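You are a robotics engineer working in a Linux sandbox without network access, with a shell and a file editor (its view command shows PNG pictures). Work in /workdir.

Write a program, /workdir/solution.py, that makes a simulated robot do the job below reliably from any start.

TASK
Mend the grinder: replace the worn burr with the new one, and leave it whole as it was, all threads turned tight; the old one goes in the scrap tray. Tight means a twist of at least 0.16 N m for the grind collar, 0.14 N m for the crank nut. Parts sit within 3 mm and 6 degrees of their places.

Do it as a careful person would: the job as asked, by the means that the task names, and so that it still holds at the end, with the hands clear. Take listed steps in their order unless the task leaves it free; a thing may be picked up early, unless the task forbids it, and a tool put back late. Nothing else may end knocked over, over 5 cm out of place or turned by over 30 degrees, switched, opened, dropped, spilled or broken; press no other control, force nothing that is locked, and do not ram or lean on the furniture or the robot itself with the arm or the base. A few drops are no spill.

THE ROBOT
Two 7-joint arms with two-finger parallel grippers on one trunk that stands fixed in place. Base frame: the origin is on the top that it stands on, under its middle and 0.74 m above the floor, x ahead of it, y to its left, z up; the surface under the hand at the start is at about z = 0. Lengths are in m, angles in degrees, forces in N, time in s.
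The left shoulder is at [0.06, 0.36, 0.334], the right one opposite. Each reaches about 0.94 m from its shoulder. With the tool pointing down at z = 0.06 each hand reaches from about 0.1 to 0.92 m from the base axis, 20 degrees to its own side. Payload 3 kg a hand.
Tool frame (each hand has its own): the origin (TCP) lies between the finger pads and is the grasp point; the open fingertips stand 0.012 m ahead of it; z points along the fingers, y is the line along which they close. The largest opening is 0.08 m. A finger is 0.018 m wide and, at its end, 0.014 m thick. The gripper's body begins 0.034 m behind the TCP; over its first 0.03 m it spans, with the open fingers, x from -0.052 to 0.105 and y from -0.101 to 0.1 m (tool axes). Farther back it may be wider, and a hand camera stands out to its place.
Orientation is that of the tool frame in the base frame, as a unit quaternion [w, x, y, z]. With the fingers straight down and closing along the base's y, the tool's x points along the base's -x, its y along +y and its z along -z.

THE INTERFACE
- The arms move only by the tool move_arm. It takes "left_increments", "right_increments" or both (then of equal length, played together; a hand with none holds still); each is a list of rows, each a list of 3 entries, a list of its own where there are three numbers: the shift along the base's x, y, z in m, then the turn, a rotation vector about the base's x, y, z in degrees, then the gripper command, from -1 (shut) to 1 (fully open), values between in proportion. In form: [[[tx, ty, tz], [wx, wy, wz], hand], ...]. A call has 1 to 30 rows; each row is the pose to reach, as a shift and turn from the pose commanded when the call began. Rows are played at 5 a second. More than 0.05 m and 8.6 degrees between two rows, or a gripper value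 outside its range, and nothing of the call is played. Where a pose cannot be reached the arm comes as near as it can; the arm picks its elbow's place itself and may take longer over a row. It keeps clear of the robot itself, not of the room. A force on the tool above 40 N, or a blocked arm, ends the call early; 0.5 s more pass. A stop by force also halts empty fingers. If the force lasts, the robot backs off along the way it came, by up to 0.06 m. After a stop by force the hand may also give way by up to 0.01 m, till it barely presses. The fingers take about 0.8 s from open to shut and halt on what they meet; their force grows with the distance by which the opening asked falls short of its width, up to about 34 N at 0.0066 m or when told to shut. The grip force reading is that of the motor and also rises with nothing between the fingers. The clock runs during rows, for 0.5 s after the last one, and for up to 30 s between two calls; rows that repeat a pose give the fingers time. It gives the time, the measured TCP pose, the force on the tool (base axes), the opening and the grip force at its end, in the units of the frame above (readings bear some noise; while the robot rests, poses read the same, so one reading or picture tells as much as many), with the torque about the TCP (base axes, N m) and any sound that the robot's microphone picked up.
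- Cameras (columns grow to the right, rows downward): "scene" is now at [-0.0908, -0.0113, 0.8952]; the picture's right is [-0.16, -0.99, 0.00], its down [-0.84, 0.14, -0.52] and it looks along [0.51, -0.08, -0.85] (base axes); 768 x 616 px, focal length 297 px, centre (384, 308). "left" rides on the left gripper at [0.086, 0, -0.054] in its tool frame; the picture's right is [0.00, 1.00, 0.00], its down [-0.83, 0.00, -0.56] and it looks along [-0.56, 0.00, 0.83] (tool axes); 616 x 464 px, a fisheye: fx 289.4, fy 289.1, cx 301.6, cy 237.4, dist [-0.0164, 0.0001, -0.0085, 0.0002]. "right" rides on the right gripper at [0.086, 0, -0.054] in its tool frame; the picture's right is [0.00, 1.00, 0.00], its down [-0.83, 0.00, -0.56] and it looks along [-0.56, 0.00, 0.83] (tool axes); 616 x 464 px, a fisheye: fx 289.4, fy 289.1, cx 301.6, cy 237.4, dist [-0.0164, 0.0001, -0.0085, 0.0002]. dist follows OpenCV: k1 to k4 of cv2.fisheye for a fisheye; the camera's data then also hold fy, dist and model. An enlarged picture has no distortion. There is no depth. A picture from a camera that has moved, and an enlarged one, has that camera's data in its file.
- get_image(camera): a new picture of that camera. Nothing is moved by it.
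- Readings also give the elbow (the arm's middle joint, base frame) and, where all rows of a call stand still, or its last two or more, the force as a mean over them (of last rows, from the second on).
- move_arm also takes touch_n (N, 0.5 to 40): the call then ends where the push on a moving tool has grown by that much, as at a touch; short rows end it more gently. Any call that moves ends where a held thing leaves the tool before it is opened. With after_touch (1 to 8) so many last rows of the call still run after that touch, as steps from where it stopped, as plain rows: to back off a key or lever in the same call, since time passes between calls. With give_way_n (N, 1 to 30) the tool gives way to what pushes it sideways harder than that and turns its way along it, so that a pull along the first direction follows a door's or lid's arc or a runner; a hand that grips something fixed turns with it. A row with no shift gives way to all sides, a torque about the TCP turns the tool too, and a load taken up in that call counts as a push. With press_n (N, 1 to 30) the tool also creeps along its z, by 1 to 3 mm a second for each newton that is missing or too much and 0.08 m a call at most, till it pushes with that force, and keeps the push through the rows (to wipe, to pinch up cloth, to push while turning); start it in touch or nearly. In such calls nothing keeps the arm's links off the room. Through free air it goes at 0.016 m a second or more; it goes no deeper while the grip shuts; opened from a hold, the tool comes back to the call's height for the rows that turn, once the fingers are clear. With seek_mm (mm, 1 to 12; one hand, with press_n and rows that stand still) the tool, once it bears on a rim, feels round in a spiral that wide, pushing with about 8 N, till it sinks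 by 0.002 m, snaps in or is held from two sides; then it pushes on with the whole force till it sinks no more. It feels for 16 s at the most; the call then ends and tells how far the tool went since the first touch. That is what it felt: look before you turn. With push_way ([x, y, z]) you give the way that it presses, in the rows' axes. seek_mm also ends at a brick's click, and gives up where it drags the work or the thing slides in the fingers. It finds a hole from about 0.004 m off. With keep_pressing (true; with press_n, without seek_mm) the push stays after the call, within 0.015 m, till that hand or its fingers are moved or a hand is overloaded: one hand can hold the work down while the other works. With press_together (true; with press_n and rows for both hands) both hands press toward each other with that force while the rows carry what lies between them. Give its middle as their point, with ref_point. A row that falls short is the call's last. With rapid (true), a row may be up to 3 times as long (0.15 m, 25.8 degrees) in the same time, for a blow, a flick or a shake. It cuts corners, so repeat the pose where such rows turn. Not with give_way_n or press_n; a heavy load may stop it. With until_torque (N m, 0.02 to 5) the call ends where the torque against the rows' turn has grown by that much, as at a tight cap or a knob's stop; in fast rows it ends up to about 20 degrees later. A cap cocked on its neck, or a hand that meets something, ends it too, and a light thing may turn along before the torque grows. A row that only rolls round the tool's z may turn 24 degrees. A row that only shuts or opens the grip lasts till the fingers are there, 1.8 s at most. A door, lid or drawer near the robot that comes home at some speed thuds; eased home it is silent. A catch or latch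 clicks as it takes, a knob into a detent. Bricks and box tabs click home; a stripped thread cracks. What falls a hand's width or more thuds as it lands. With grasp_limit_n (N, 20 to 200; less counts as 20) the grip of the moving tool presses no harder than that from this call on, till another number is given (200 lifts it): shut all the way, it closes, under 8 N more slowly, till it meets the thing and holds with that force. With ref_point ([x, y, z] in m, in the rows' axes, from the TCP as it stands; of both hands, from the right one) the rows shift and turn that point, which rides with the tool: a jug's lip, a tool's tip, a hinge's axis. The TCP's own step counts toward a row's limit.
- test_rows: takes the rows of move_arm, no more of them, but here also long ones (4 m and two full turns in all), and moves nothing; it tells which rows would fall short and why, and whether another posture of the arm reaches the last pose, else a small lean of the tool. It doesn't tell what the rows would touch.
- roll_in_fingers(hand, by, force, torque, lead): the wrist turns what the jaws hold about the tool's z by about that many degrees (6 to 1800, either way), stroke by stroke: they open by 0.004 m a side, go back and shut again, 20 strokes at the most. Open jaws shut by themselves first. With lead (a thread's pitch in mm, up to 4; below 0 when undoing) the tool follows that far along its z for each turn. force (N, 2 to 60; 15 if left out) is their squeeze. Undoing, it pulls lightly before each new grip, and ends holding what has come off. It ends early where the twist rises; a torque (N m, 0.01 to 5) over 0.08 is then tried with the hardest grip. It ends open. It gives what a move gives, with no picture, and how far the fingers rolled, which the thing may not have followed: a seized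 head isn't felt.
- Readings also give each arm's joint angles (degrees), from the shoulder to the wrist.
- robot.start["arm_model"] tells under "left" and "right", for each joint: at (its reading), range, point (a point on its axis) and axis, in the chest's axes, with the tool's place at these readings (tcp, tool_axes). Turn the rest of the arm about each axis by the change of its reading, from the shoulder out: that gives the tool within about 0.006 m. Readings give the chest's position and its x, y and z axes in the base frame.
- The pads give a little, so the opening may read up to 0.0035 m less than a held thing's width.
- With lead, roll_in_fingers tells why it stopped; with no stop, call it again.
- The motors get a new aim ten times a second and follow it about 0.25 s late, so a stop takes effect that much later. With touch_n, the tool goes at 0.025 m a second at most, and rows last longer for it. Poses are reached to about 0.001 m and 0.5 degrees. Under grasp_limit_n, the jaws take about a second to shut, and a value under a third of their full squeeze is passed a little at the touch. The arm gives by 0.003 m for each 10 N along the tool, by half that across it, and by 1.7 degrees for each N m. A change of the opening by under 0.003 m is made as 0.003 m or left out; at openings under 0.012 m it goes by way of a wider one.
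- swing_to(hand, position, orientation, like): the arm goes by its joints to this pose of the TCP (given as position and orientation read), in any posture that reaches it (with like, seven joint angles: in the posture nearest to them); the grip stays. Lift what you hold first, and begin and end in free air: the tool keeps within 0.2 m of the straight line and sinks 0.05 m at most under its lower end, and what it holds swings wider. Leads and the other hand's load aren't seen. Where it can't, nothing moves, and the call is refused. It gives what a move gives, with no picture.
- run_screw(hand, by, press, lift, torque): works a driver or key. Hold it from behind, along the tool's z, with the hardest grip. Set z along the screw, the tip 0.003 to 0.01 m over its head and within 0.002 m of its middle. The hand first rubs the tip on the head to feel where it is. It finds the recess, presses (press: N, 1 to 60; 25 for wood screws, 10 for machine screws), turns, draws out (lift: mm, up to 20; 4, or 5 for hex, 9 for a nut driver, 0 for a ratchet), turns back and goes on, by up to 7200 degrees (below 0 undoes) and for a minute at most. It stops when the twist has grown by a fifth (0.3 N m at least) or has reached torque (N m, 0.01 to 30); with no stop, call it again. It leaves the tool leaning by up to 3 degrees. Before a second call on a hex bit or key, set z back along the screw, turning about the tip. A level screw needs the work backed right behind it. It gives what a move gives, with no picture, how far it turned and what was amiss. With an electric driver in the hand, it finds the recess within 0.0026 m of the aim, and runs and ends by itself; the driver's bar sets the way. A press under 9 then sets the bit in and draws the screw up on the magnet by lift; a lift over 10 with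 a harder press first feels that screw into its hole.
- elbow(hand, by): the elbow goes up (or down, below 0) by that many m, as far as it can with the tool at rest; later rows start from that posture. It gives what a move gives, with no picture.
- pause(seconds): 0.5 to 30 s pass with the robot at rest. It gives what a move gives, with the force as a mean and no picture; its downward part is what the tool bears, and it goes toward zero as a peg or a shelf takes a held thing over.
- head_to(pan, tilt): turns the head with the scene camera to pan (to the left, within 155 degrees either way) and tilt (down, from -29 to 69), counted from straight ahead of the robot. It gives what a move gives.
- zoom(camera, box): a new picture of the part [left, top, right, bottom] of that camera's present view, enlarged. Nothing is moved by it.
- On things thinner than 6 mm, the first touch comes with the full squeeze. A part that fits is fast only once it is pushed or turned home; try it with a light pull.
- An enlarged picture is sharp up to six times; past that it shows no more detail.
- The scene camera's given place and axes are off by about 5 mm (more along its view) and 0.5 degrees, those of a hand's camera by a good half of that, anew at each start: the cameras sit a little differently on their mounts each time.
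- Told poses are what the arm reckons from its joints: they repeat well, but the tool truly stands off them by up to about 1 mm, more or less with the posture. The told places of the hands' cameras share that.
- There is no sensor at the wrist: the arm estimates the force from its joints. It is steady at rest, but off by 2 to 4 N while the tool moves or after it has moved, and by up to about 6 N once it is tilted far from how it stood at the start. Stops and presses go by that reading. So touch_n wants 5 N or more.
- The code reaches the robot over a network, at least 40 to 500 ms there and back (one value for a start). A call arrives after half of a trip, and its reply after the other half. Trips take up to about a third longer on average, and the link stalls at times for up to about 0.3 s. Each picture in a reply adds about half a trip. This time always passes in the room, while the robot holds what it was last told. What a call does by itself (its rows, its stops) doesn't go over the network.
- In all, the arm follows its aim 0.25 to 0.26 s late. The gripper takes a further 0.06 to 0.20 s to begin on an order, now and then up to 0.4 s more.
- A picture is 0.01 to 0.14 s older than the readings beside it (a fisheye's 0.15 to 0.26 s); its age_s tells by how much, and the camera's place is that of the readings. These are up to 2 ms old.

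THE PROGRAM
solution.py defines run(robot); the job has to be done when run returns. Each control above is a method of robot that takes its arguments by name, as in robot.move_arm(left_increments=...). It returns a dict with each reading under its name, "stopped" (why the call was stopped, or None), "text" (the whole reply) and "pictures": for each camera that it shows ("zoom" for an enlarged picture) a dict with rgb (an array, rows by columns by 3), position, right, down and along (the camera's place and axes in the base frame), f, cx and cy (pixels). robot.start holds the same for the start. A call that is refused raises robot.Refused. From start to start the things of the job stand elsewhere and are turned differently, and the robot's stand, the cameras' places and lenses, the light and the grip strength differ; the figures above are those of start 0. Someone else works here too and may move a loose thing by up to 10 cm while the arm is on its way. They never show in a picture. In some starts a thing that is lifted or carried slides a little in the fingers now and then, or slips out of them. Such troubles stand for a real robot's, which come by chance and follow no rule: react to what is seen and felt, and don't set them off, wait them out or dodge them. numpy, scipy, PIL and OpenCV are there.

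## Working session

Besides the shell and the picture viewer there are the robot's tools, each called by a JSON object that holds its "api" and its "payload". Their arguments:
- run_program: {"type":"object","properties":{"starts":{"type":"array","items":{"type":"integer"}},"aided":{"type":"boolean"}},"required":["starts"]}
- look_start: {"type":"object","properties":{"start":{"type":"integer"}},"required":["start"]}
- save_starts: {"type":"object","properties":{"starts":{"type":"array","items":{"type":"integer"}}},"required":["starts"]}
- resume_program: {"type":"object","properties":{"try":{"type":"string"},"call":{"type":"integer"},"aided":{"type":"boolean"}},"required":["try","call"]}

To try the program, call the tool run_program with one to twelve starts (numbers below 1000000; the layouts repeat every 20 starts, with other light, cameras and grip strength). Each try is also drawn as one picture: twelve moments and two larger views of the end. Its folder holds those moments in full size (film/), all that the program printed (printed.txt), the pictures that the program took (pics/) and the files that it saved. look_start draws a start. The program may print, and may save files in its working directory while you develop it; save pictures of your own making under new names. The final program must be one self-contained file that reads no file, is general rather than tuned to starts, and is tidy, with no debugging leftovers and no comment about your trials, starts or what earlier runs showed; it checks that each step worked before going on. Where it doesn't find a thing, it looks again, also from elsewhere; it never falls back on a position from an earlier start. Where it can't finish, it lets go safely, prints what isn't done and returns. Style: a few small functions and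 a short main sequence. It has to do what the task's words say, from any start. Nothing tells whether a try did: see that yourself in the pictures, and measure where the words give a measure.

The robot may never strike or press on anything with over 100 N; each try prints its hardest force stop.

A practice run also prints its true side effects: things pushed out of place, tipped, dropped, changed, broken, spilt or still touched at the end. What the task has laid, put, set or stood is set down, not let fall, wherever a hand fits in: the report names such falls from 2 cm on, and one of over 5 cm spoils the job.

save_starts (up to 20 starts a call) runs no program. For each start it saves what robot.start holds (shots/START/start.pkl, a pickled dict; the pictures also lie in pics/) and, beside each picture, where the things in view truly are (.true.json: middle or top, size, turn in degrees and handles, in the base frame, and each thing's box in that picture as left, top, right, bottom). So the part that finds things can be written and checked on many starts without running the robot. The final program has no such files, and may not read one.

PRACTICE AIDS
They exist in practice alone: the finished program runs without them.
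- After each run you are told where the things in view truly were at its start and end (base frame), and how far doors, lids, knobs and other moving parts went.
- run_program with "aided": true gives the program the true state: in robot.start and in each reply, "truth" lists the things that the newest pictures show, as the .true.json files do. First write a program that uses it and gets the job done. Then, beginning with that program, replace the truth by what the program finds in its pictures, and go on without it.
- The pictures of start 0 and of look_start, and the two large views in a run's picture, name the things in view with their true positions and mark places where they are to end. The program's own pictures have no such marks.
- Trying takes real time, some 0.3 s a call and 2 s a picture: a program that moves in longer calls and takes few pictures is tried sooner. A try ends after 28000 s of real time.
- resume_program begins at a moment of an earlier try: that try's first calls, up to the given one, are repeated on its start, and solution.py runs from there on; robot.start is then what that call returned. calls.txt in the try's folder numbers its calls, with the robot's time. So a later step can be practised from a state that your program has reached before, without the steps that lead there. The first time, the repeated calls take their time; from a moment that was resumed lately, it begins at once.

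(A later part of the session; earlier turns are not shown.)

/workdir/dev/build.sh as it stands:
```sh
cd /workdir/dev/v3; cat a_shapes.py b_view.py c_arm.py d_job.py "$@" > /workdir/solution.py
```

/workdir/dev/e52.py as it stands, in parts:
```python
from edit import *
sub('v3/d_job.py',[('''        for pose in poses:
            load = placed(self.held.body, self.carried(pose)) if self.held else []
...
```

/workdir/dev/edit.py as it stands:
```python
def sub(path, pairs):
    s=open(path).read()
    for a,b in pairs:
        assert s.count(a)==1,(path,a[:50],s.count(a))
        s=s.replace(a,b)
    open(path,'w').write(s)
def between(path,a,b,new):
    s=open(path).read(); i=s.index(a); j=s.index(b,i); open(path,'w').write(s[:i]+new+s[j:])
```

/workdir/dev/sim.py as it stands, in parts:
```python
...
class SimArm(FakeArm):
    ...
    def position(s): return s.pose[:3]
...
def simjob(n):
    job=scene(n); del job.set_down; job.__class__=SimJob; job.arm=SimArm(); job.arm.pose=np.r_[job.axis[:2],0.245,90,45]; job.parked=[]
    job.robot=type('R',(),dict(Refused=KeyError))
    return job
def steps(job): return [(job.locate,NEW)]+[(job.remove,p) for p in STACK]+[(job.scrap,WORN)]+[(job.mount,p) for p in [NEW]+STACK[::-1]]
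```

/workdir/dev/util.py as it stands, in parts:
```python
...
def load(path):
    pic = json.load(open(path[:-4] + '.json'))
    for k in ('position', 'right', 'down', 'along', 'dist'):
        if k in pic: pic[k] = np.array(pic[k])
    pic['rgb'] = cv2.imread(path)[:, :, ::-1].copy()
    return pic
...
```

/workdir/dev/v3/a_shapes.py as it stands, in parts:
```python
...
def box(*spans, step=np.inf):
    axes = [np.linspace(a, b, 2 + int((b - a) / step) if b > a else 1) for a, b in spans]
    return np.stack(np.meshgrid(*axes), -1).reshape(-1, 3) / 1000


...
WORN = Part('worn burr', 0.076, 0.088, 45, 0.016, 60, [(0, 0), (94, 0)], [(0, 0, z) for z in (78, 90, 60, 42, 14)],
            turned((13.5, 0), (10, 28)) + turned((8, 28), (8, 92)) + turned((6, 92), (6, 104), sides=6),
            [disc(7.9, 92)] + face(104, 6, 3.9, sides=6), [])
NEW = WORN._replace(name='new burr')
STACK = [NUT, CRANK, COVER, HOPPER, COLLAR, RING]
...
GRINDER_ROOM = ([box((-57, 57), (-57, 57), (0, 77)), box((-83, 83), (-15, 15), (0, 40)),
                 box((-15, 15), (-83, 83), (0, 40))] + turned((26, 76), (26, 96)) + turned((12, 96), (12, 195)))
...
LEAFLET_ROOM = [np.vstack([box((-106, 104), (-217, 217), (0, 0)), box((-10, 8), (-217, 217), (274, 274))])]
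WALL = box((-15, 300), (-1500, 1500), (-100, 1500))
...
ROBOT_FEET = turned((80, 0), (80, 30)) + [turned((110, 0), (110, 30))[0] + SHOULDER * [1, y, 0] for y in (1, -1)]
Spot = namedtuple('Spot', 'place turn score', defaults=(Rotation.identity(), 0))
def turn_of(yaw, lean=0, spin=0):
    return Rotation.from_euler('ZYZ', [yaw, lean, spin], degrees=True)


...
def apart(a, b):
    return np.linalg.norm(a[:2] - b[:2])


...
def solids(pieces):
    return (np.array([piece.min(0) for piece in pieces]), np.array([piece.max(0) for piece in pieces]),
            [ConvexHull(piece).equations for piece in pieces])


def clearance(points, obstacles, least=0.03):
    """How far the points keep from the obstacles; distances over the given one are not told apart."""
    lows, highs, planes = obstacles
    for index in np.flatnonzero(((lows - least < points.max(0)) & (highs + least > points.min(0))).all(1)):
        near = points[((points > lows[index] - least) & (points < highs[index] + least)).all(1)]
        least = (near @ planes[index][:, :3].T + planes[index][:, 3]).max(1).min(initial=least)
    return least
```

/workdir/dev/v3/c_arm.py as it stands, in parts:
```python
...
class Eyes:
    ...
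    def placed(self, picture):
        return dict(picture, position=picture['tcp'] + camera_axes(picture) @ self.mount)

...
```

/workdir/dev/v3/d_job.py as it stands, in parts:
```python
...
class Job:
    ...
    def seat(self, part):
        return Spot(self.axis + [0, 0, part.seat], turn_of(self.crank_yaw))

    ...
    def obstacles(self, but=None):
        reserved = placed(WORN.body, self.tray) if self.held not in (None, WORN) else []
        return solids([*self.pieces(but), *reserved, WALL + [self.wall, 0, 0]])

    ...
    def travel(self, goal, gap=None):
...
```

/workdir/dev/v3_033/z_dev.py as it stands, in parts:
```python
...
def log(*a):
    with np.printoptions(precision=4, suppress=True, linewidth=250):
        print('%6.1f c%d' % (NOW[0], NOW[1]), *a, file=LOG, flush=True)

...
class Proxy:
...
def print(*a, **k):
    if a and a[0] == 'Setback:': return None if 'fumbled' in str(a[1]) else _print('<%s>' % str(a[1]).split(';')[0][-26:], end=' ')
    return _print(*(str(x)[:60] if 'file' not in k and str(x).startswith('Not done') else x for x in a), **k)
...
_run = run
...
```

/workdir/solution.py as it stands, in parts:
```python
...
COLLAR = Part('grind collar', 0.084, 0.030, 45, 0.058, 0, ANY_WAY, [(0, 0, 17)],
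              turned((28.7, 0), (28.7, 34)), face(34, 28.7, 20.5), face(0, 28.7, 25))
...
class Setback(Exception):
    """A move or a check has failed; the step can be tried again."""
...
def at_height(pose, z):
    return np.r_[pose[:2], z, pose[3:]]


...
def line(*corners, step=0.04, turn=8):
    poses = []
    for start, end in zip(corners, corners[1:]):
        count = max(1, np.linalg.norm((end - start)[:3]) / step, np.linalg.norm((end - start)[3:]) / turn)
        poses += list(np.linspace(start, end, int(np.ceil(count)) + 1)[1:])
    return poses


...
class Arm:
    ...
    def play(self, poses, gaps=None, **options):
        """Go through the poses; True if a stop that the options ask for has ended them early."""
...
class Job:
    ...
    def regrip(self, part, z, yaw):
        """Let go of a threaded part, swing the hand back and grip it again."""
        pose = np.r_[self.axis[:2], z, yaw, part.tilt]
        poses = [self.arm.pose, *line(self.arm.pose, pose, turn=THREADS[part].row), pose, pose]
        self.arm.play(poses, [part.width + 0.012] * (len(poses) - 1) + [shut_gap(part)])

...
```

View /workdir/runs/037_start410/film.png

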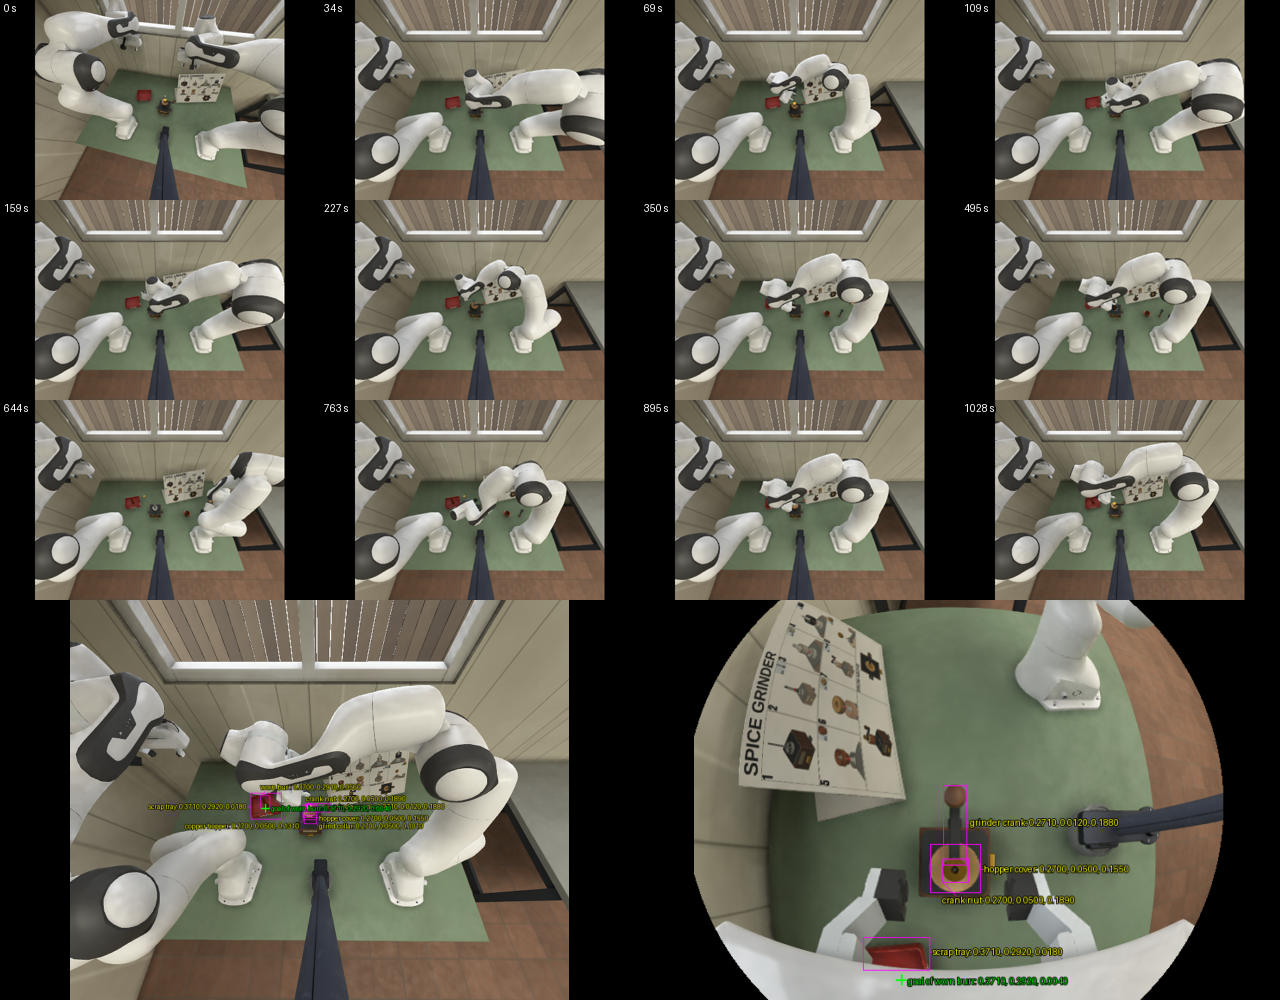

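```bash
cd /workdir; cat > dev/v3/z_pull.py <<'EOF'


def unscrew(self, part, thread):
    arm, z, stroke = self.arm, self.arm.position[2], []
    out = []
    try:
        for _ in range(2 * thread.turns * 360 // (thread.high - thread.low)):
            before = arm.position[2] - z, arm.force[2]
            arm.play(stroke + [at_height(stroke[-1] if stroke else arm.pose, z + 0.003)] * 2)
            out.append('%.1f/%.0f' % ((arm.position[2] - z) * 1000, arm.force[2]))
            log('PULL', part.name, z, before, arm.position, arm.force, arm.opening)
            if arm.position[2] > z + 0.002:
                return
            self.regrip(part, z, thread.low)
            z += thread.pitch * (thread.high - thread.low) / 360
            stroke = line(arm.pose, np.r_[self.axis[:2], z, thread.high, part.tilt], turn=thread.row)
        raise Setback(f'the {part.name} does not come off')
    finally:
        print(part.name[-6:], ' '.join(out))
        if part is COLLAR: raise KeyError
Job.unscrew = unscrew
def run(robot):
    try: _run(Proxy(robot))
    except KeyError: pass
EOF
sh dev/build.sh z_dev.py z_pull.py
```

```text
(no output)
```

{"api": "run_program", "payload": {"starts": [410,92,430,450,415,416,417,411], "aided": true}}

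```text
start 410: the program ran to its end; ended at 383 s after 204 calls; force stops 0; side effects: mill collar is still touched; picture: runs/038_start410/film.png
truly, at the start (base frame, m): new burr middle [0.359, 0.065, 0.052], turned -89.0 degrees; hopper cover middle [0.27, 0.05, 0.155], turned -90.0 degrees; grinder crank middle [0.27, 0.012, 0.188], turned -90.0 degrees; grind collar middle [0.27, 0.05, 0.101], turned -90.0 degrees; copper hopper middle [0.27, 0.05, 0.131], turned -90.0 degrees; crank nut middle [0.27, 0.05, 0.189], turned -90.0 degrees; mill scrap top [0.371, 0.292, 0.004], turned -78.0 degrees; leaflet middle [0.505, -0.241, 0.133], turned -76.0 degrees
truly, at the end (base frame, m): new burr middle [0.359, 0.065, 0.052], turned -89.0 degrees; grinding ring middle [0.27, 0.05, 0.091], turned -90.0 degrees; hopper cover middle [0.382, -0.551, 0.01], turned 169.0 degrees; grinder crank middle [0.263, -0.377, 0.021], turned 129.0 degrees; grind collar middle [0.271, 0.05, 0.11], turned -18.0 degrees; copper hopper middle [0.216, -0.235, 0.021], turned -101.0 degrees; crank nut middle [0.454, 0.179, 0.008], turned -50.0 degrees; worn burr middle [0.27, 0.05, 0.128], turned -90.0 degrees; mill scrap top [0.371, 0.292, 0.004], turned -78.0 degrees; scrap tray middle [0.371, 0.292, 0.018], turned -78.0 degrees; leaflet middle [0.505, -0.241, 0.133], turned -76.0 degrees
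nk nut 0.0/-6 -0.2/-6 0.2/-4 0.5/-4 -0.5/-6 -0.6/-8 -0.3/-6 -0.8/-8 -0.2/-7 -0.3/-5 2.2/1
collar 0.0/-8 0.1/-9 0.0/-10 -0.2/-11 0.0/-9 -0.6/-8 0.3/-7 -0.8/-6 -0.3/-8 -0.0/-10 2.4/0

start 92: the program ran to its end; ended at 384 s after 201 calls; force stops 0; side effects: mill collar is still touched; picture: runs/038_start92/film.png
truly, at the start (base frame, m): new burr middle [0.28, -0.087, 0.052], turned -126.0 degrees; hopper cover middle [0.42, -0.05, 0.155], turned -90.0 degrees; grinder crank middle [0.42, -0.088, 0.188], turned -90.0 degrees; grind collar middle [0.42, -0.05, 0.101], turned -90.0 degrees; copper hopper middle [0.42, -0.05, 0.131], turned -90.0 degrees; crank nut middle [0.42, -0.05, 0.189], turned -90.0 degrees; mill scrap top [0.368, 0.233, 0.004], turned -82.0 degrees; leaflet middle [0.6, -0.373, 0.133], turned -99.0 degrees
truly, at the end (base frame, m): new burr middle [0.28, -0.087, 0.052], turned -126.0 degrees; grinding ring middle [0.42, -0.05, 0.091], turned -90.0 degrees; hopper cover middle [0.406, -0.21, 0.01], turned -117.0 degrees; grinder crank middle [0.212, -0.054, 0.021], turned -95.0 degrees; grind collar middle [0.42, -0.05, 0.11], turned -16.0 degrees; copper hopper middle [0.262, -0.26, 0.021], turned -154.0 degrees; crank nut middle [0.62, 0.032, 0.008], turned -105.0 degrees; worn burr middle [0.42, -0.05, 0.128], turned -90.0 degrees; mill scrap top [0.368, 0.233, 0.004], turned -82.0 degrees; scrap tray middle [0.368, 0.233, 0.018], turned -82.0 degrees; leaflet middle [0.6, -0.373, 0.133], turned -99.0 degrees
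nk nut 0.0/-4 0.1/-7 -0.2/-6 -0.0/-8 0.2/-7 -0.2/-8 -0.3/-7 -0.8/-7 -0.4/-7 -0.2/-7 2.1/-1
collar 0.0/-6 -0.6/-6 -0.8/-8 -0.4/-7 -0.7/-7 -0.6/-9 -0.6/-7 0.0/-7 -0.9/-8 -0.3/-9 2.1/0

start 430: the program ran to its end; ended at 380 s after 204 calls; force stops 0; side effects: mill collar is still touched; picture: runs/038_start430/film.png
truly, at the start (base frame, m): new burr middle [0.359, 0.065, 0.052], turned -89.0 degrees; hopper cover middle [0.27, 0.05, 0.155], turned -90.0 degrees; grinder crank middle [0.27, 0.012, 0.188], turned -90.0 degrees; grind collar middle [0.27, 0.05, 0.101], turned -90.0 degrees; copper hopper middle [0.27, 0.05, 0.131], turned -90.0 degrees; crank nut middle [0.27, 0.05, 0.189], turned -90.0 degrees; worn burr middle [0.27, 0.05, 0.128], turned -90.0 degrees; mill scrap top [0.371, 0.292, 0.004], turned -78.0 degrees; leaflet middle [0.505, -0.241, 0.133], turned -76.0 degrees; scrap tray middle [0.371, 0.292, 0.018], turned -78.0 degrees
truly, at the end (base frame, m): new burr middle [0.359, 0.065, 0.052], turned -89.0 degrees; grinding ring middle [0.27, 0.05, 0.091], turned -90.0 degrees; hopper cover middle [0.382, -0.552, 0.01], turned 169.0 degrees; grinder crank middle [0.261, -0.354, 0.021], turned 134.0 degrees; grind collar middle [0.271, 0.049, 0.111], turned -13.0 degrees; copper hopper middle [0.169, -0.185, 0.021], turned -142.0 degrees; crank nut middle [0.478, 0.179, 0.008], turned -57.0 degrees; worn burr middle [0.27, 0.05, 0.128], turned -90.0 degrees; mill scrap top [0.371, 0.292, 0.004], turned -78.0 degrees; scrap tray middle [0.371, 0.292, 0.018], turned -78.0 degrees; leaflet middle [0.505, -0.241, 0.133], turned -76.0 degrees
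nk nut 0.0/-9 -0.1/-7 0.1/-5 0.1/-8 -0.3/-8 0.1/-6 -0.4/-8 -0.5/-8 -0.2/-5 0.1/-6 2.0/-1
collar 0.0/-7 -0.1/-8 -1.0/-8 -0.5/-9 -0.4/-10 0.2/-6 -0.5/-9 -0.3/-10 -0.5/-10 -0.8/-10 2.9/1

start 450: the program ran to its end; ended at 443 s after 226 calls; force stops 0; side effects: mill collar is still touched; picture: runs/038_start450/film.png
truly, at the start (base frame, m): new burr middle [0.359, 0.065, 0.052], turned -89.0 degrees; hopper cover middle [0.27, 0.05, 0.155], turned -90.0 degrees; grinder crank middle [0.27, 0.012, 0.188], turned -90.0 degrees; grind collar middle [0.27, 0.05, 0.101], turned -90.0 degrees; copper hopper middle [0.27, 0.05, 0.131], turned -90.0 degrees; crank nut middle [0.27, 0.05, 0.189], turned -90.0 degrees; mill scrap top [0.371, 0.292, 0.004], turned -78.0 degrees; leaflet middle [0.505, -0.241, 0.133], turned -76.0 degrees; scrap tray middle [0.371, 0.292, 0.018], turned -78.0 degrees
truly, at the end (base frame, m): new burr middle [0.359, 0.065, 0.052], turned -89.0 degrees; grinding ring middle [0.27, 0.05, 0.091], turned -90.0 degrees; hopper cover middle [0.381, -0.551, 0.01], turned 169.0 degrees; grinder crank middle [0.278, -0.392, 0.021], turned 124.0 degrees; grind collar middle [0.271, 0.05, 0.11], turned -15.0 degrees; copper hopper middle [0.263, -0.235, 0.021], turned -88.0 degrees; crank nut middle [0.477, 0.178, 0.008], turned -52.0 degrees; worn burr middle [0.27, 0.05, 0.128], turned -90.0 degrees; mill scrap top [0.371, 0.292, 0.004], turned -78.0 degrees; scrap tray middle [0.371, 0.292, 0.018], turned -78.0 degrees; leaflet middle [0.505, -0.241, 0.133], turned -76.0 degrees
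nk nut 0.0/-8 -0.1/-6 0.3/-5 -0.1/-7 -0.4/-8 -0.5/-5 -0.1/-8 -0.7/-7 -0.2/-9 -0.9/-6 2.6/-1
<e held thing left the tool> collar 0.1/-11 0.9/-7 0.2/-10 0.5/-9 0.2/-9 0.4/-12 0.7/-6 0.1/-10 0.3/-10 -0.0/-10 2.9/-1

start 415: the program ran to its end; ended at 363 s after 207 calls; force stops 0; side effects: mill collar is still touched; picture: runs/038_start415/film.png
truly, at the start (base frame, m): new burr middle [0.273, 0.008, 0.052], turned 136.0 degrees; hopper cover middle [0.27, -0.1, 0.155], turned -90.0 degrees; grinder crank middle [0.27, -0.138, 0.188], turned -90.0 degrees; grind collar middle [0.27, -0.1, 0.101], turned -90.0 degrees; copper hopper middle [0.27, -0.1, 0.131], turned -90.0 degrees; crank nut middle [0.27, -0.1, 0.189], turned -90.0 degrees; worn burr middle [0.27, -0.1, 0.128], turned -90.0 degrees; mill scrap top [0.161, 0.146, 0.004], turned -123.0 degrees; leaflet middle [0.453, -0.446, 0.133], turned -90.0 degrees
truly, at the end (base frame, m): new burr middle [0.273, 0.008, 0.052], turned 136.0 degrees; grinding ring middle [0.27, -0.1, 0.091], turned -90.0 degrees; hopper cover middle [0.358, 0.107, 0.01], turned -103.0 degrees; grinder crank middle [0.408, -0.121, 0.021], turned -124.0 degrees; grind collar middle [0.27, -0.1, 0.11], turned -16.0 degrees; copper hopper middle [0.501, -0.04, 0.021], turned -104.0 degrees; crank nut middle [0.429, 0.032, 0.008], turned -101.0 degrees; worn burr middle [0.27, -0.1, 0.128], turned -90.0 degrees; mill scrap top [0.161, 0.146, 0.004], turned -123.0 degrees; scrap tray middle [0.161, 0.146, 0.018], turned -123.0 degrees; leaflet middle [0.453, -0.446, 0.133], turned -90.0 degrees
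nk nut 0.1/-5 -0.1/-8 -0.4/-7 -0.3/-8 -0.2/-8 -0.5/-7 -0.5/-7 -0.2/-9 -0.7/-8 -0.5/-8 2.4/0
collar 0.1/-10 0.6/-12 0.2/-10 0.6/-11 0.4/-10 0.6/-6 0.2/-11 0.4/-11 0.1/-11 0.1/-10 3.2/-1

start 416: the program ran to its end; ended at 449 s after 204 calls; force stops 0; side effects: mill collar is still touched; picture: runs/038_start416/film.png
truly, at the start (base frame, m): new burr middle [0.339, -0.052, 0.052], turned -130.0 degrees; hopper cover middle [0.27, 0.0, 0.155], turned -90.0 degrees; grinder crank middle [0.27, -0.038, 0.188], turned -90.0 degrees; grind collar middle [0.27, 0.0, 0.101], turned -90.0 degrees; copper hopper middle [0.27, 0.0, 0.131], turned -90.0 degrees; crank nut middle [0.27, 0.0, 0.189], turned -90.0 degrees; worn burr middle [0.27, 0.0, 0.128], turned -90.0 degrees; mill scrap top [0.199, 0.232, 0.004], turned -111.0 degrees; leaflet middle [0.422, -0.331, 0.133], turned -87.0 degrees
truly, at the end (base frame, m): new burr middle [0.339, -0.052, 0.052], turned -130.0 degrees; grinding ring middle [0.27, 0.0, 0.091], turned -90.0 degrees; hopper cover middle [0.406, 0.228, 0.01], turned -100.0 degrees; grinder crank middle [0.471, -0.03, 0.021], turned -99.0 degrees; grind collar middle [0.271, 0.0, 0.11], turned -15.0 degrees; copper hopper middle [0.143, -0.551, 0.021], turned 134.0 degrees; crank nut middle [0.43, 0.154, 0.008], turned -79.0 degrees; worn burr middle [0.27, 0.0, 0.128], turned -89.0 degrees; mill scrap top [0.199, 0.232, 0.004], turned -111.0 degrees; scrap tray middle [0.199, 0.232, 0.018], turned -111.0 degrees; leaflet middle [0.422, -0.331, 0.133], turned -87.0 degrees
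nk nut 0.0/-7 0.3/-5 0.6/-4 0.6/-6 -0.1/-6 0.2/-6 0.2/-5 0.4/-4 0.4/-4 0.5/-3 2.7/0
collar 0.0/-9 -0.1/-11 0.7/-6 0.6/-12 0.4/-11 0.3/-10 -0.0/-12 0.0/-12 -0.0/-11 0.4/-8 3.1/-2

start 417: the program ran to its end; ended at 390 s after 209 calls; force stops 0; side effects: mill collar is still touched; picture: runs/038_start417/film.png
truly, at the start (base frame, m): new burr middle [0.548, -0.069, 0.052], turned -104.0 degrees; hopper cover middle [0.42, -0.1, 0.155], turned -90.0 degrees; grinder crank middle [0.42, -0.138, 0.188], turned -90.0 degrees; grind collar middle [0.42, -0.1, 0.101], turned -90.0 degrees; copper hopper middle [0.42, -0.1, 0.131], turned -90.0 degrees; crank nut middle [0.42, -0.1, 0.189], turned -90.0 degrees; mill scrap top [0.513, 0.117, 0.004], turned -87.0 degrees; leaflet middle [0.569, -0.471, 0.133], turned -103.0 degrees; scrap tray middle [0.513, 0.117, 0.018], turned -87.0 degrees
truly, at the end (base frame, m): new burr middle [0.548, -0.069, 0.052], turned -104.0 degrees; grinding ring middle [0.42, -0.1, 0.091], turned -90.0 degrees; hopper cover middle [0.311, 0.154, 0.01], turned -96.0 degrees; grinder crank middle [0.212, -0.077, 0.021], turned -96.0 degrees; grind collar middle [0.421, -0.1, 0.111], turned -149.0 degrees; copper hopper middle [0.287, -0.332, 0.021], turned -154.0 degrees; crank nut middle [0.311, 0.056, 0.008], turned -87.0 degrees; worn burr middle [0.42, -0.1, 0.128], turned -90.0 degrees; mill scrap top [0.513, 0.117, 0.004], turned -87.0 degrees; scrap tray middle [0.513, 0.117, 0.018], turned -87.0 degrees; leaflet middle [0.569, -0.471, 0.133], turned -103.0 degrees
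nk nut 0.0/-8 0.2/-7 0.2/-7 0.1/-8 0.3/-6 0.0/-7 0.7/-5 0.3/-6 0.2/-5 0.1/-9 2.4/-0
collar 0.0/-8 -0.2/-6 -0.9/-9 -0.9/-10 -0.3/-10 -0.3/-9 -0.9/-10 -0.8/-9 -0.5/-10 -0.6/-10 1.7/-1 1.7/-2 2.1/-1

start 411: the program ran to its end; ended at 356 s after 203 calls; force stops 0; side effects: mill collar is still touched; picture: runs/038_start411/film.png
truly, at the start (base frame, m): new burr middle [0.339, 0.004, 0.052], turned 167.0 degrees; hopper cover middle [0.27, -0.05, 0.155], turned -90.0 degrees; grinder crank middle [0.27, -0.088, 0.188], turned -90.0 degrees; grind collar middle [0.27, -0.05, 0.101], turned -90.0 degrees; copper hopper middle [0.27, -0.05, 0.131], turned -90.0 degrees; crank nut middle [0.27, -0.05, 0.189], turned -90.0 degrees; mill scrap top [0.322, 0.268, 0.004], turned -80.0 degrees; leaflet middle [0.54, -0.382, 0.133], turned -92.0 degrees; scrap tray middle [0.322, 0.268, 0.018], turned -80.0 degrees
truly, at the end (base frame, m): new burr middle [0.339, 0.004, 0.052], turned 167.0 degrees; grinding ring middle [0.27, -0.05, 0.091], turned -90.0 degrees; hopper cover middle [0.501, 0.009, 0.01], turned -120.0 degrees; grinder crank middle [0.432, -0.097, 0.021], turned -123.0 degrees; grind collar middle [0.271, -0.05, 0.11], turned -15.0 degrees; copper hopper middle [0.31, -0.308, 0.021], turned -108.0 degrees; crank nut middle [0.43, 0.082, 0.008], turned -96.0 degrees; worn burr middle [0.27, -0.05, 0.128], turned -89.0 degrees; mill scrap top [0.322, 0.268, 0.004], turned -80.0 degrees; scrap tray middle [0.322, 0.268, 0.018], turned -80.0 degrees; leaflet middle [0.54, -0.382, 0.133], turned -92.0 degrees
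nk nut 0.1/-7 -0.0/-7 -0.2/-8 -0.0/-8 -0.3/-8 -0.3/-7 -0.6/-5 0.1/-6 -0.2/-8 0.2/-9 2.2/-0
collar 0.0/-11 0.5/-10 0.1/-11 0.5/-11 0.4/-10 -0.3/-11 1.1/-8 0.7/-7 -0.1/-10 -0.0/-10 2.2/-3
```

```bash
cd /workdir/dev; cat > e53.py <<'EOF'
from edit import *
sub('v3/d_job.py',[('''z + 0.003)] * 2)
            if arm.position[2] > z + 0.002:''','''z + 0.005)] * 2)
            if arm.position[2] > z + 0.0028:''')])
sub('v3/z_pull.py',[('z + 0.003)','z + 0.005)'),('z + 0.002:','z + 0.0028:')])
EOF
python e53.py; cat > t58.py <<'EOF'
from fake import *
for n in range(20):
    T={t['name']:t for f in glob.glob('/workdir/shots/%d/pics/*.true.json'%n)+glob.glob('/workdir/shots/%d/*.true.json'%n) for t in (lambda j:j if isinstance(j,list) else j.get('things',j.get('truth',[])))(json.load(open(f)))}
    a=np.array(T['hopper cover']['centre'])[:2]; tr=T['mill scrap']; t=np.array(tr.get('centre',tr.get('top')))[:2]; l=np.array(T['leaflet']['centre'])[:2]; b=np.array(T['new burr']['centre'])[:2]
    print(n,a,'tray',t-a,tr['yaw'],'leaf',l-a,T['leaflet']['yaw'],'burr',b-a,b)
EOF
python t58.py
```

```text
0 [ 0.37 -0.1 ] tray [-0.08  0.19] -90.0 leaf [ 0.22 -0.27] -109.0 burr [-0.09 -0.14] [ 0.28 -0.24]
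1 [0.37 0.  ] tray [0.07 0.25] -62.0 leaf [ 0.24 -0.26] -90.0 burr [-0.15 -0.24] [ 0.22 -0.24]
2 [0.37 0.  ] tray [0.16 0.25] -78.0 leaf [ 0.27 -0.28] -96.0 burr [ 0.02 -0.12] [ 0.39 -0.12]
3 [ 0.32 -0.1 ] tray [0.08 0.24] -93.0 leaf [ 0.19 -0.35] -103.0 burr [-0.03 -0.18] [ 0.29 -0.28]
4 [0.37 0.05] tray [-0.06  0.22] -90.0 leaf [ 0.24 -0.32] -98.0 burr [ 0.04 -0.23] [ 0.41 -0.18]
5 [ 0.37 -0.1 ] tray [0.08 0.22] -80.0 leaf [ 0.28 -0.33] -94.0 burr [ 0.04 -0.11] [ 0.41 -0.21]
6 [ 0.32 -0.05] tray [0.04 0.23] -118.0 leaf [ 0.22 -0.23] -99.0 burr [-0.2  -0.14] [ 0.12 -0.19]
7 [ 0.32 -0.05] tray [0.03 0.3 ] -88.0 leaf [ 0.18 -0.29] -82.0 burr [-0.04  0.07] [0.28 0.02]
8 [ 0.42 -0.1 ] tray [0.12 0.31] -90.0 leaf [ 0.21 -0.31] -79.0 burr [-0.14 -0.03] [ 0.28 -0.13]
9 [ 0.37 -0.05] tray [0.14 0.2 ] -94.0 leaf [ 0.19 -0.28] -92.0 burr [-0.25 -0.14] [ 0.12 -0.19]
10 [0.27 0.05] tray [0.1  0.24] -78.0 leaf [ 0.23 -0.29] -76.0 burr [0.09 0.01] [0.36 0.07]
11 [ 0.27 -0.05] tray [0.05 0.32] -80.0 leaf [ 0.27 -0.33] -92.0 burr [0.07 0.05] [0.34 0.  ]
12 [ 0.42 -0.05] tray [-0.05  0.28] -82.0 leaf [ 0.18 -0.32] -99.0 burr [-0.14 -0.04] [ 0.28 -0.09]
13 [ 0.32 -0.1 ] tray [0.13 0.16] -102.0 leaf [ 0.18 -0.3 ] -96.0 burr [-0.02 -0.13] [ 0.3  -0.23]
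14 [ 0.32 -0.05] tray [0.13 0.22] -61.0 leaf [ 0.18 -0.38] -89.0 burr [0.1  0.02] [ 0.42 -0.03]
15 [ 0.27 -0.1 ] tray [-0.11  0.25] -123.0 leaf [ 0.18 -0.35] -90.0 burr [0.   0.11] [0.27 0.01]
16 [0.27 0.  ] tray [-0.07  0.23] -111.0 leaf [ 0.15 -0.33] -87.0 burr [ 0.07 -0.05] [ 0.34 -0.05]
17 [ 0.42 -0.1 ] tray [0.09 0.22] -87.0 leaf [ 0.15 -0.37] -103.0 burr [0.13 0.03] [ 0.55 -0.07]
18 [ 0.32 -0.05] tray [0.02 0.33] -119.0 leaf [ 0.2 -0.3] -72.0 burr [-0.03 -0.31] [ 0.29 -0.36]
19 [ 0.32 -0.1 ] tray [-0.02  0.2 ] -68.0 leaf [ 0.2  -0.36] -69.0 burr [-0.2  -0.14] [ 0.12 -0.24]
```

```bash
cd /workdir/dev; cat > t59.py <<'EOF'
from sim import *
from multiprocessing import Pool
def make(seed):
    rng=np.random.default_rng(seed); job=simjob(0); U=rng.uniform
    a=job.axis=np.r_[rng.choice([.27,.32,.37,.42]),rng.choice([-.1,-.05,0,.05]),0]+np.r_[rng.normal(0,.001,2),0]
    job.wall=a[0]+U(.39,.44); G=placed(GRINDER_ROOM,Spot(a))
    while True:
        job.tray=Spot(a+[U(-.12,.17),U(.15,.34),0],turn_of(U(-125,-58)))
        if clearance(np.vstack(placed([box((-75,75),(-60,60),(10,10),step=10)],job.tray)),solids(G+ROBOT_FEET))>0.02: break
    while True:
        lf=Spot(a+[U(.14,.29),U(-.39,-.22),0],turn_of(U(-22,22)))
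        if clearance(np.vstack(placed([box((-96,96),(-210,210),(10,10),step=10)],lf)),solids(G+ROBOT_FEET+[WALL+[job.wall,0,0]]))>0.02: break
    job.fixtures=ROBOT_FEET+placed(LEAFLET_ROOM,lf)+G
    job.spots={p:job.seat(p) for p in STACK+[WORN]}; O=job.obstacles()
    while True:
        b=a+[U(-.27,.16),U(-.33,.14),0]
        if b[0]>0.1 and clearance((b+[0,0,.02])[None],O,.1)>0.022 and apart(b,job.tray.place)>.1: break
    job.spots[NEW]=Spot(b,turn_of(U(0,60))); job.arm.pose=np.r_[a[:2],0.245,90,45]; job.lf=lf
    return job
def work(seed):
    job=make(seed); msg='ok'; b=job.spots[NEW].place
    try:
        for view in (0.24, -20, 0), (0.25, 20, 45), (0.25, 90, 45), (0.26, 90, 0), (0.24, 150, 45), (0.24, 200, 0), (0.245,90,45):
            job.travel(np.r_[job.axis[:2],view])
    except Setback as e: return seed,'FAIL survey %s'%(view,),job.axis[:2],job.tray.place[:2],job.lf.place[:2],b[:2]
    for f,p in steps(job):
        try: f(p); job.barred=[]
        except Setback as e: msg='FAIL %s %s %s at %s'%(f.__name__,p.name,e,job.arm.pose); break
    return seed,msg,job.axis[:2],job.tray.place[:2],job.lf.place[:2],b[:2],round(job.arm.worst,1),job.arm.where
if __name__=='__main__':
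    with Pool(2) as pool:
        for r in pool.imap(work,range(int(sys.argv[1]),int(sys.argv[2]))): print(*r,flush=True)
EOF
nohup python t59.py 0 160 > /tmp/mc.txt 2>&1 &
cd ..; sh dev/build.sh z_dev.py z_pull.py
```

```text
(no output)
```

{"api": "run_program", "payload": {"starts": [410,92,417,411,416,403], "aided": true}}

```text
start 410: the program ran to its end; ended at 376 s after 203 calls; force stops 0; side effects: mill collar is still touched; picture: runs/039_start410/film.png
truly, at the start (base frame, m): new burr middle [0.359, 0.065, 0.052], turned -89.0 degrees; hopper cover middle [0.27, 0.05, 0.155], turned -90.0 degrees; grinder crank middle [0.27, 0.012, 0.188], turned -90.0 degrees; grind collar middle [0.27, 0.05, 0.101], turned -90.0 degrees; copper hopper middle [0.27, 0.05, 0.131], turned -90.0 degrees; crank nut middle [0.27, 0.05, 0.189], turned -90.0 degrees; mill scrap top [0.371, 0.292, 0.004], turned -78.0 degrees; leaflet middle [0.505, -0.241, 0.133], turned -76.0 degrees
truly, at the end (base frame, m): new burr middle [0.359, 0.065, 0.052], turned -89.0 degrees; grinding ring middle [0.27, 0.05, 0.091], turned -90.0 degrees; hopper cover middle [0.382, -0.551, 0.01], turned 169.0 degrees; grinder crank middle [0.257, -0.408, 0.021], turned 143.0 degrees; grind collar middle [0.27, 0.05, 0.112], turned -15.0 degrees; copper hopper middle [0.24, -0.26, 0.021], turned -111.0 degrees; crank nut middle [0.453, 0.179, 0.008], turned -38.0 degrees; worn burr middle [0.27, 0.05, 0.128], turned -89.0 degrees; mill scrap top [0.371, 0.292, 0.004], turned -78.0 degrees; scrap tray middle [0.371, 0.292, 0.018], turned -78.0 degrees; leaflet middle [0.505, -0.241, 0.133], turned -76.0 degrees
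nk nut 0.1/-12 0.8/-12 0.2/-10 0.8/-12 0.8/-12 0.7/-13 0.7/-12 -0.3/-11 1.3/-10 1.2/-8 5.0/0
collar 0.1/-16 0.5/-12 0.0/-15 0.4/-14 0.2/-12 0.0/-15 -0.0/-14 -0.4/-12 -0.3/-14 0.1/-15 4.4/-0

start 92: the program ran to its end; ended at 385 s after 203 calls; force stops 0; side effects: mill collar is still touched; picture: runs/039_start92/film.png
truly, at the start (base frame, m): new burr middle [0.28, -0.087, 0.052], turned -126.0 degrees; hopper cover middle [0.42, -0.05, 0.155], turned -90.0 degrees; grinder crank middle [0.42, -0.088, 0.188], turned -90.0 degrees; grind collar middle [0.42, -0.05, 0.101], turned -90.0 degrees; copper hopper middle [0.42, -0.05, 0.131], turned -90.0 degrees; crank nut middle [0.42, -0.05, 0.189], turned -90.0 degrees; mill scrap top [0.368, 0.233, 0.004], turned -82.0 degrees; leaflet middle [0.6, -0.373, 0.133], turned -99.0 degrees
truly, at the end (base frame, m): new burr middle [0.28, -0.087, 0.052], turned -126.0 degrees; grinding ring middle [0.42, -0.05, 0.091], turned -90.0 degrees; hopper cover middle [0.406, -0.21, 0.01], turned -117.0 degrees; grinder crank middle [0.213, -0.055, 0.021], turned -95.0 degrees; grind collar middle [0.421, -0.051, 0.112], turned -13.0 degrees; copper hopper middle [0.263, -0.259, 0.021], turned -154.0 degrees; crank nut middle [0.621, 0.033, 0.008], turned -103.0 degrees; worn burr middle [0.42, -0.05, 0.128], turned -90.0 degrees; mill scrap top [0.368, 0.233, 0.004], turned -82.0 degrees; scrap tray middle [0.368, 0.233, 0.018], turned -82.0 degrees; leaflet middle [0.6, -0.373, 0.133], turned -99.0 degrees
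nk nut 0.1/-11 -0.0/-11 -0.2/-12 -0.4/-12 -1.0/-10 0.1/-10 -0.4/-12 -0.6/-11 -0.3/-8 -0.4/-12 3.7/-1
collar 0.0/-12 -0.0/-15 -0.2/-12 0.2/-14 0.2/-7 0.0/-11 -0.6/-14 0.2/-13 -0.8/-9 -0.7/-14 4.1/-0

start 417: the program ran to its end; ended at 370 s after 205 calls; force stops 0; side effects: mill collar is still touched; picture: runs/039_start417/film.png
truly, at the start (base frame, m): new burr middle [0.548, -0.069, 0.052], turned -104.0 degrees; hopper cover middle [0.42, -0.1, 0.155], turned -90.0 degrees; grinder crank middle [0.42, -0.138, 0.188], turned -90.0 degrees; grind collar middle [0.42, -0.1, 0.101], turned -90.0 degrees; copper hopper middle [0.42, -0.1, 0.131], turned -90.0 degrees; crank nut middle [0.42, -0.1, 0.189], turned -90.0 degrees; mill scrap top [0.513, 0.117, 0.004], turned -87.0 degrees; leaflet middle [0.569, -0.471, 0.133], turned -103.0 degrees; scrap tray middle [0.513, 0.117, 0.018], turned -87.0 degrees
truly, at the end (base frame, m): new burr middle [0.548, -0.069, 0.052], turned -104.0 degrees; grinding ring middle [0.42, -0.1, 0.091], turned -90.0 degrees; hopper cover middle [0.31, 0.155, 0.01], turned -96.0 degrees; grinder crank middle [0.211, -0.079, 0.021], turned -96.0 degrees; grind collar middle [0.42, -0.1, 0.112], turned -12.0 degrees; copper hopper middle [0.287, -0.332, 0.021], turned -153.0 degrees; crank nut middle [0.311, 0.056, 0.008], turned -64.0 degrees; worn burr middle [0.42, -0.1, 0.128], turned -90.0 degrees; mill scrap top [0.513, 0.117, 0.004], turned -87.0 degrees; scrap tray middle [0.513, 0.117, 0.018], turned -87.0 degrees; leaflet middle [0.569, -0.471, 0.133], turned -103.0 degrees
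nk nut 0.0/-13 -0.3/-12 -0.2/-12 0.6/-10 0.1/-12 0.1/-12 -0.3/-12 0.7/-7 0.1/-12 -0.0/-13 4.3/-1
collar 0.1/-15 0.4/-14 0.1/-17 0.2/-16 0.4/-15 0.1/-13 0.6/-12 -0.1/-17 0.2/-15 0.2/-14 4.8/-1

start 411: the program ran to its end; ended at 357 s after 203 calls; force stops 0; side effects: mill collar is still touched; picture: runs/039_start411/film.png
truly, at the start (base frame, m): new burr middle [0.339, 0.004, 0.052], turned 167.0 degrees; hopper cover middle [0.27, -0.05, 0.155], turned -90.0 degrees; grinder crank middle [0.27, -0.088, 0.188], turned -90.0 degrees; grind collar middle [0.27, -0.05, 0.101], turned -90.0 degrees; copper hopper middle [0.27, -0.05, 0.131], turned -90.0 degrees; crank nut middle [0.27, -0.05, 0.189], turned -90.0 degrees; mill scrap top [0.322, 0.268, 0.004], turned -80.0 degrees; leaflet middle [0.54, -0.382, 0.133], turned -92.0 degrees; scrap tray middle [0.322, 0.268, 0.018], turned -80.0 degrees
truly, at the end (base frame, m): new burr middle [0.339, 0.004, 0.052], turned 167.0 degrees; grinding ring middle [0.27, -0.05, 0.091], turned -90.0 degrees; hopper cover middle [0.501, 0.009, 0.01], turned -120.0 degrees; grinder crank middle [0.432, -0.096, 0.021], turned -124.0 degrees; grind collar middle [0.27, -0.05, 0.112], turned -15.0 degrees; copper hopper middle [0.309, -0.309, 0.021], turned -108.0 degrees; crank nut middle [0.43, 0.081, 0.008], turned -75.0 degrees; worn burr middle [0.27, -0.05, 0.128], turned -90.0 degrees; mill scrap top [0.322, 0.268, 0.004], turned -80.0 degrees; scrap tray middle [0.322, 0.268, 0.018], turned -80.0 degrees; leaflet middle [0.54, -0.382, 0.133], turned -92.0 degrees
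nk nut 0.1/-13 0.8/-12 0.3/-13 0.9/-11 0.6/-13 1.1/-10 0.6/-13 0.4/-12 0.3/-13 0.9/-10 4.9/-2
collar 0.0/-18 0.6/-18 0.5/-18 0.5/-17 0.2/-18 0.3/-17 0.3/-18 0.1/-19 0.4/-18 0.4/-18 4.9/-2

start 416: the program ran to its end; ended at 453 s after 204 calls; force stops 0; side effects: mill collar is still touched; picture: runs/039_start416/film.png
truly, at the start (base frame, m): new burr middle [0.339, -0.052, 0.052], turned -130.0 degrees; hopper cover middle [0.27, 0.0, 0.155], turned -90.0 degrees; grinder crank middle [0.27, -0.038, 0.188], turned -90.0 degrees; grind collar middle [0.27, 0.0, 0.101], turned -90.0 degrees; copper hopper middle [0.27, 0.0, 0.131], turned -90.0 degrees; crank nut middle [0.27, 0.0, 0.189], turned -90.0 degrees; worn burr middle [0.27, 0.0, 0.128], turned -90.0 degrees; mill scrap top [0.199, 0.232, 0.004], turned -111.0 degrees; leaflet middle [0.422, -0.331, 0.133], turned -87.0 degrees
truly, at the end (base frame, m): new burr middle [0.339, -0.052, 0.052], turned -130.0 degrees; grinding ring middle [0.27, 0.0, 0.091], turned -90.0 degrees; hopper cover middle [0.406, 0.228, 0.01], turned -100.0 degrees; grinder crank middle [0.472, -0.029, 0.021], turned -98.0 degrees; grind collar middle [0.27, 0.0, 0.112], turned -15.0 degrees; copper hopper middle [0.143, -0.552, 0.021], turned 133.0 degrees; crank nut middle [0.429, 0.155, 0.008], turned -83.0 degrees; worn burr middle [0.27, 0.0, 0.128], turned -89.0 degrees; mill scrap top [0.199, 0.232, 0.004], turned -111.0 degrees; scrap tray middle [0.199, 0.232, 0.018], turned -111.0 degrees; leaflet middle [0.422, -0.331, 0.133], turned -87.0 degrees
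nk nut 0.0/-12 -0.0/-11 0.0/-11 0.1/-11 0.1/-11 -0.2/-11 -0.3/-9 0.0/-11 0.1/-11 0.2/-11 4.5/-1
collar 0.0/-17 0.4/-14 -0.5/-17 -0.3/-16 -0.4/-17 -0.5/-17 1.0/-19 0.8/-14 -0.3/-17 -0.1/-14 4.0/-0

start 403: the program ran to its end; ended at 371 s after 208 calls; force stops 0; side effects: mill collar is still touched; picture: runs/039_start403/film.png
truly, at the start (base frame, m): new burr middle [0.293, -0.278, 0.052], turned 117.0 degrees; hopper cover middle [0.32, -0.1, 0.155], turned -90.0 degrees; grinder crank middle [0.32, -0.138, 0.188], turned -90.0 degrees; grind collar middle [0.32, -0.1, 0.101], turned -90.0 degrees; copper hopper middle [0.32, -0.1, 0.131], turned -90.0 degrees; crank nut middle [0.32, -0.1, 0.189], turned -90.0 degrees; worn burr middle [0.32, -0.1, 0.128], turned -90.0 degrees; mill scrap top [0.402, 0.139, 0.004], turned -93.0 degrees; leaflet middle [0.511, -0.448, 0.133], turned -103.0 degrees
truly, at the end (base frame, m): new burr middle [0.293, -0.278, 0.052], turned 117.0 degrees; grinding ring middle [0.32, -0.1, 0.091], turned -90.0 degrees; hopper cover middle [0.239, 0.107, 0.01], turned -151.0 degrees; grinder crank middle [0.146, 0.003, 0.021], turned -125.0 degrees; grind collar middle [0.321, -0.101, 0.112], turned -14.0 degrees; copper hopper middle [0.216, -0.503, 0.021], turned 117.0 degrees; crank nut middle [0.549, -0.064, 0.008], turned -101.0 degrees; worn burr middle [0.32, -0.1, 0.128], turned -90.0 degrees; mill scrap top [0.402, 0.139, 0.004], turned -93.0 degrees; scrap tray middle [0.402, 0.139, 0.018], turned -93.0 degrees; leaflet middle [0.511, -0.448, 0.133], turned -103.0 degrees
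nk nut 0.0/-13 0.1/-15 0.1/-16 0.4/-13 -0.8/-12 0.2/-13 -0.3/-14 -0.6/-14 -0.0/-14 -0.1/-14 4.0/-2
collar 0.0/-19 -0.1/-18 0.5/-17 -0.3/-16 0.1/-19 -0.3/-21 0.5/-15 -0.2/-20 0.1/-18 -0.3/-21 4.7/-3
```

```bash
cd /workdir; sh dev/build.sh; sleep 500; wc -l /tmp/mc.txt; grep -v ' ok ' /tmp/mc.txt | cut -c1-220
```

```text
139 /tmp/mc.txt
47 FAIL mount grinding ring there is no free way at [  0.48  -0.55   0.09 -80.    45.  ] [ 0.27 -0.  ] [0.43 0.21] [ 0.52 -0.26] [ 0.35 -0.04] 0.5 [0.27, -0.0, 0.26, 150.0, 45.0]
57 FAIL mount new burr the hand cannot get at the new burr at [ 0.32 -0.28  0.25 20.   20.  ] [0.27 0.  ] [0.36 0.21] [ 0.44 -0.31] [ 0.28 -0.3 ] 0.5 [0.27, 0.0, 0.26, 150.0, 45.0]
74 FAIL mount grinding ring there is no free way at [  0.5   -0.6    0.09 -70.    45.  ] [0.27 0.05] [0.31 0.3 ] [ 0.43 -0.19] [ 0.15 -0.1 ] 0.5 [0.27, 0.05, 0.26, 150.0, 45.0]
94 FAIL mount new burr the hand cannot get at the new burr at [ 0.25 -0.32  0.18 50.   45.  ] [ 0.27 -0.1 ] [0.25 0.1 ] [ 0.43 -0.41] [ 0.22 -0.36] 0.6 [0.27, -0.1, 0.24, 150.0, 45.0]
97 FAIL mount new burr the hand cannot get at the new burr at [ 0.27 -0.26  0.25 30.   20.  ] [ 0.27 -0.  ] [0.42 0.18] [ 0.41 -0.34] [ 0.24 -0.28] 0.5 [0.27, -0.0, 0.26, 150.0, 45.0]
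```

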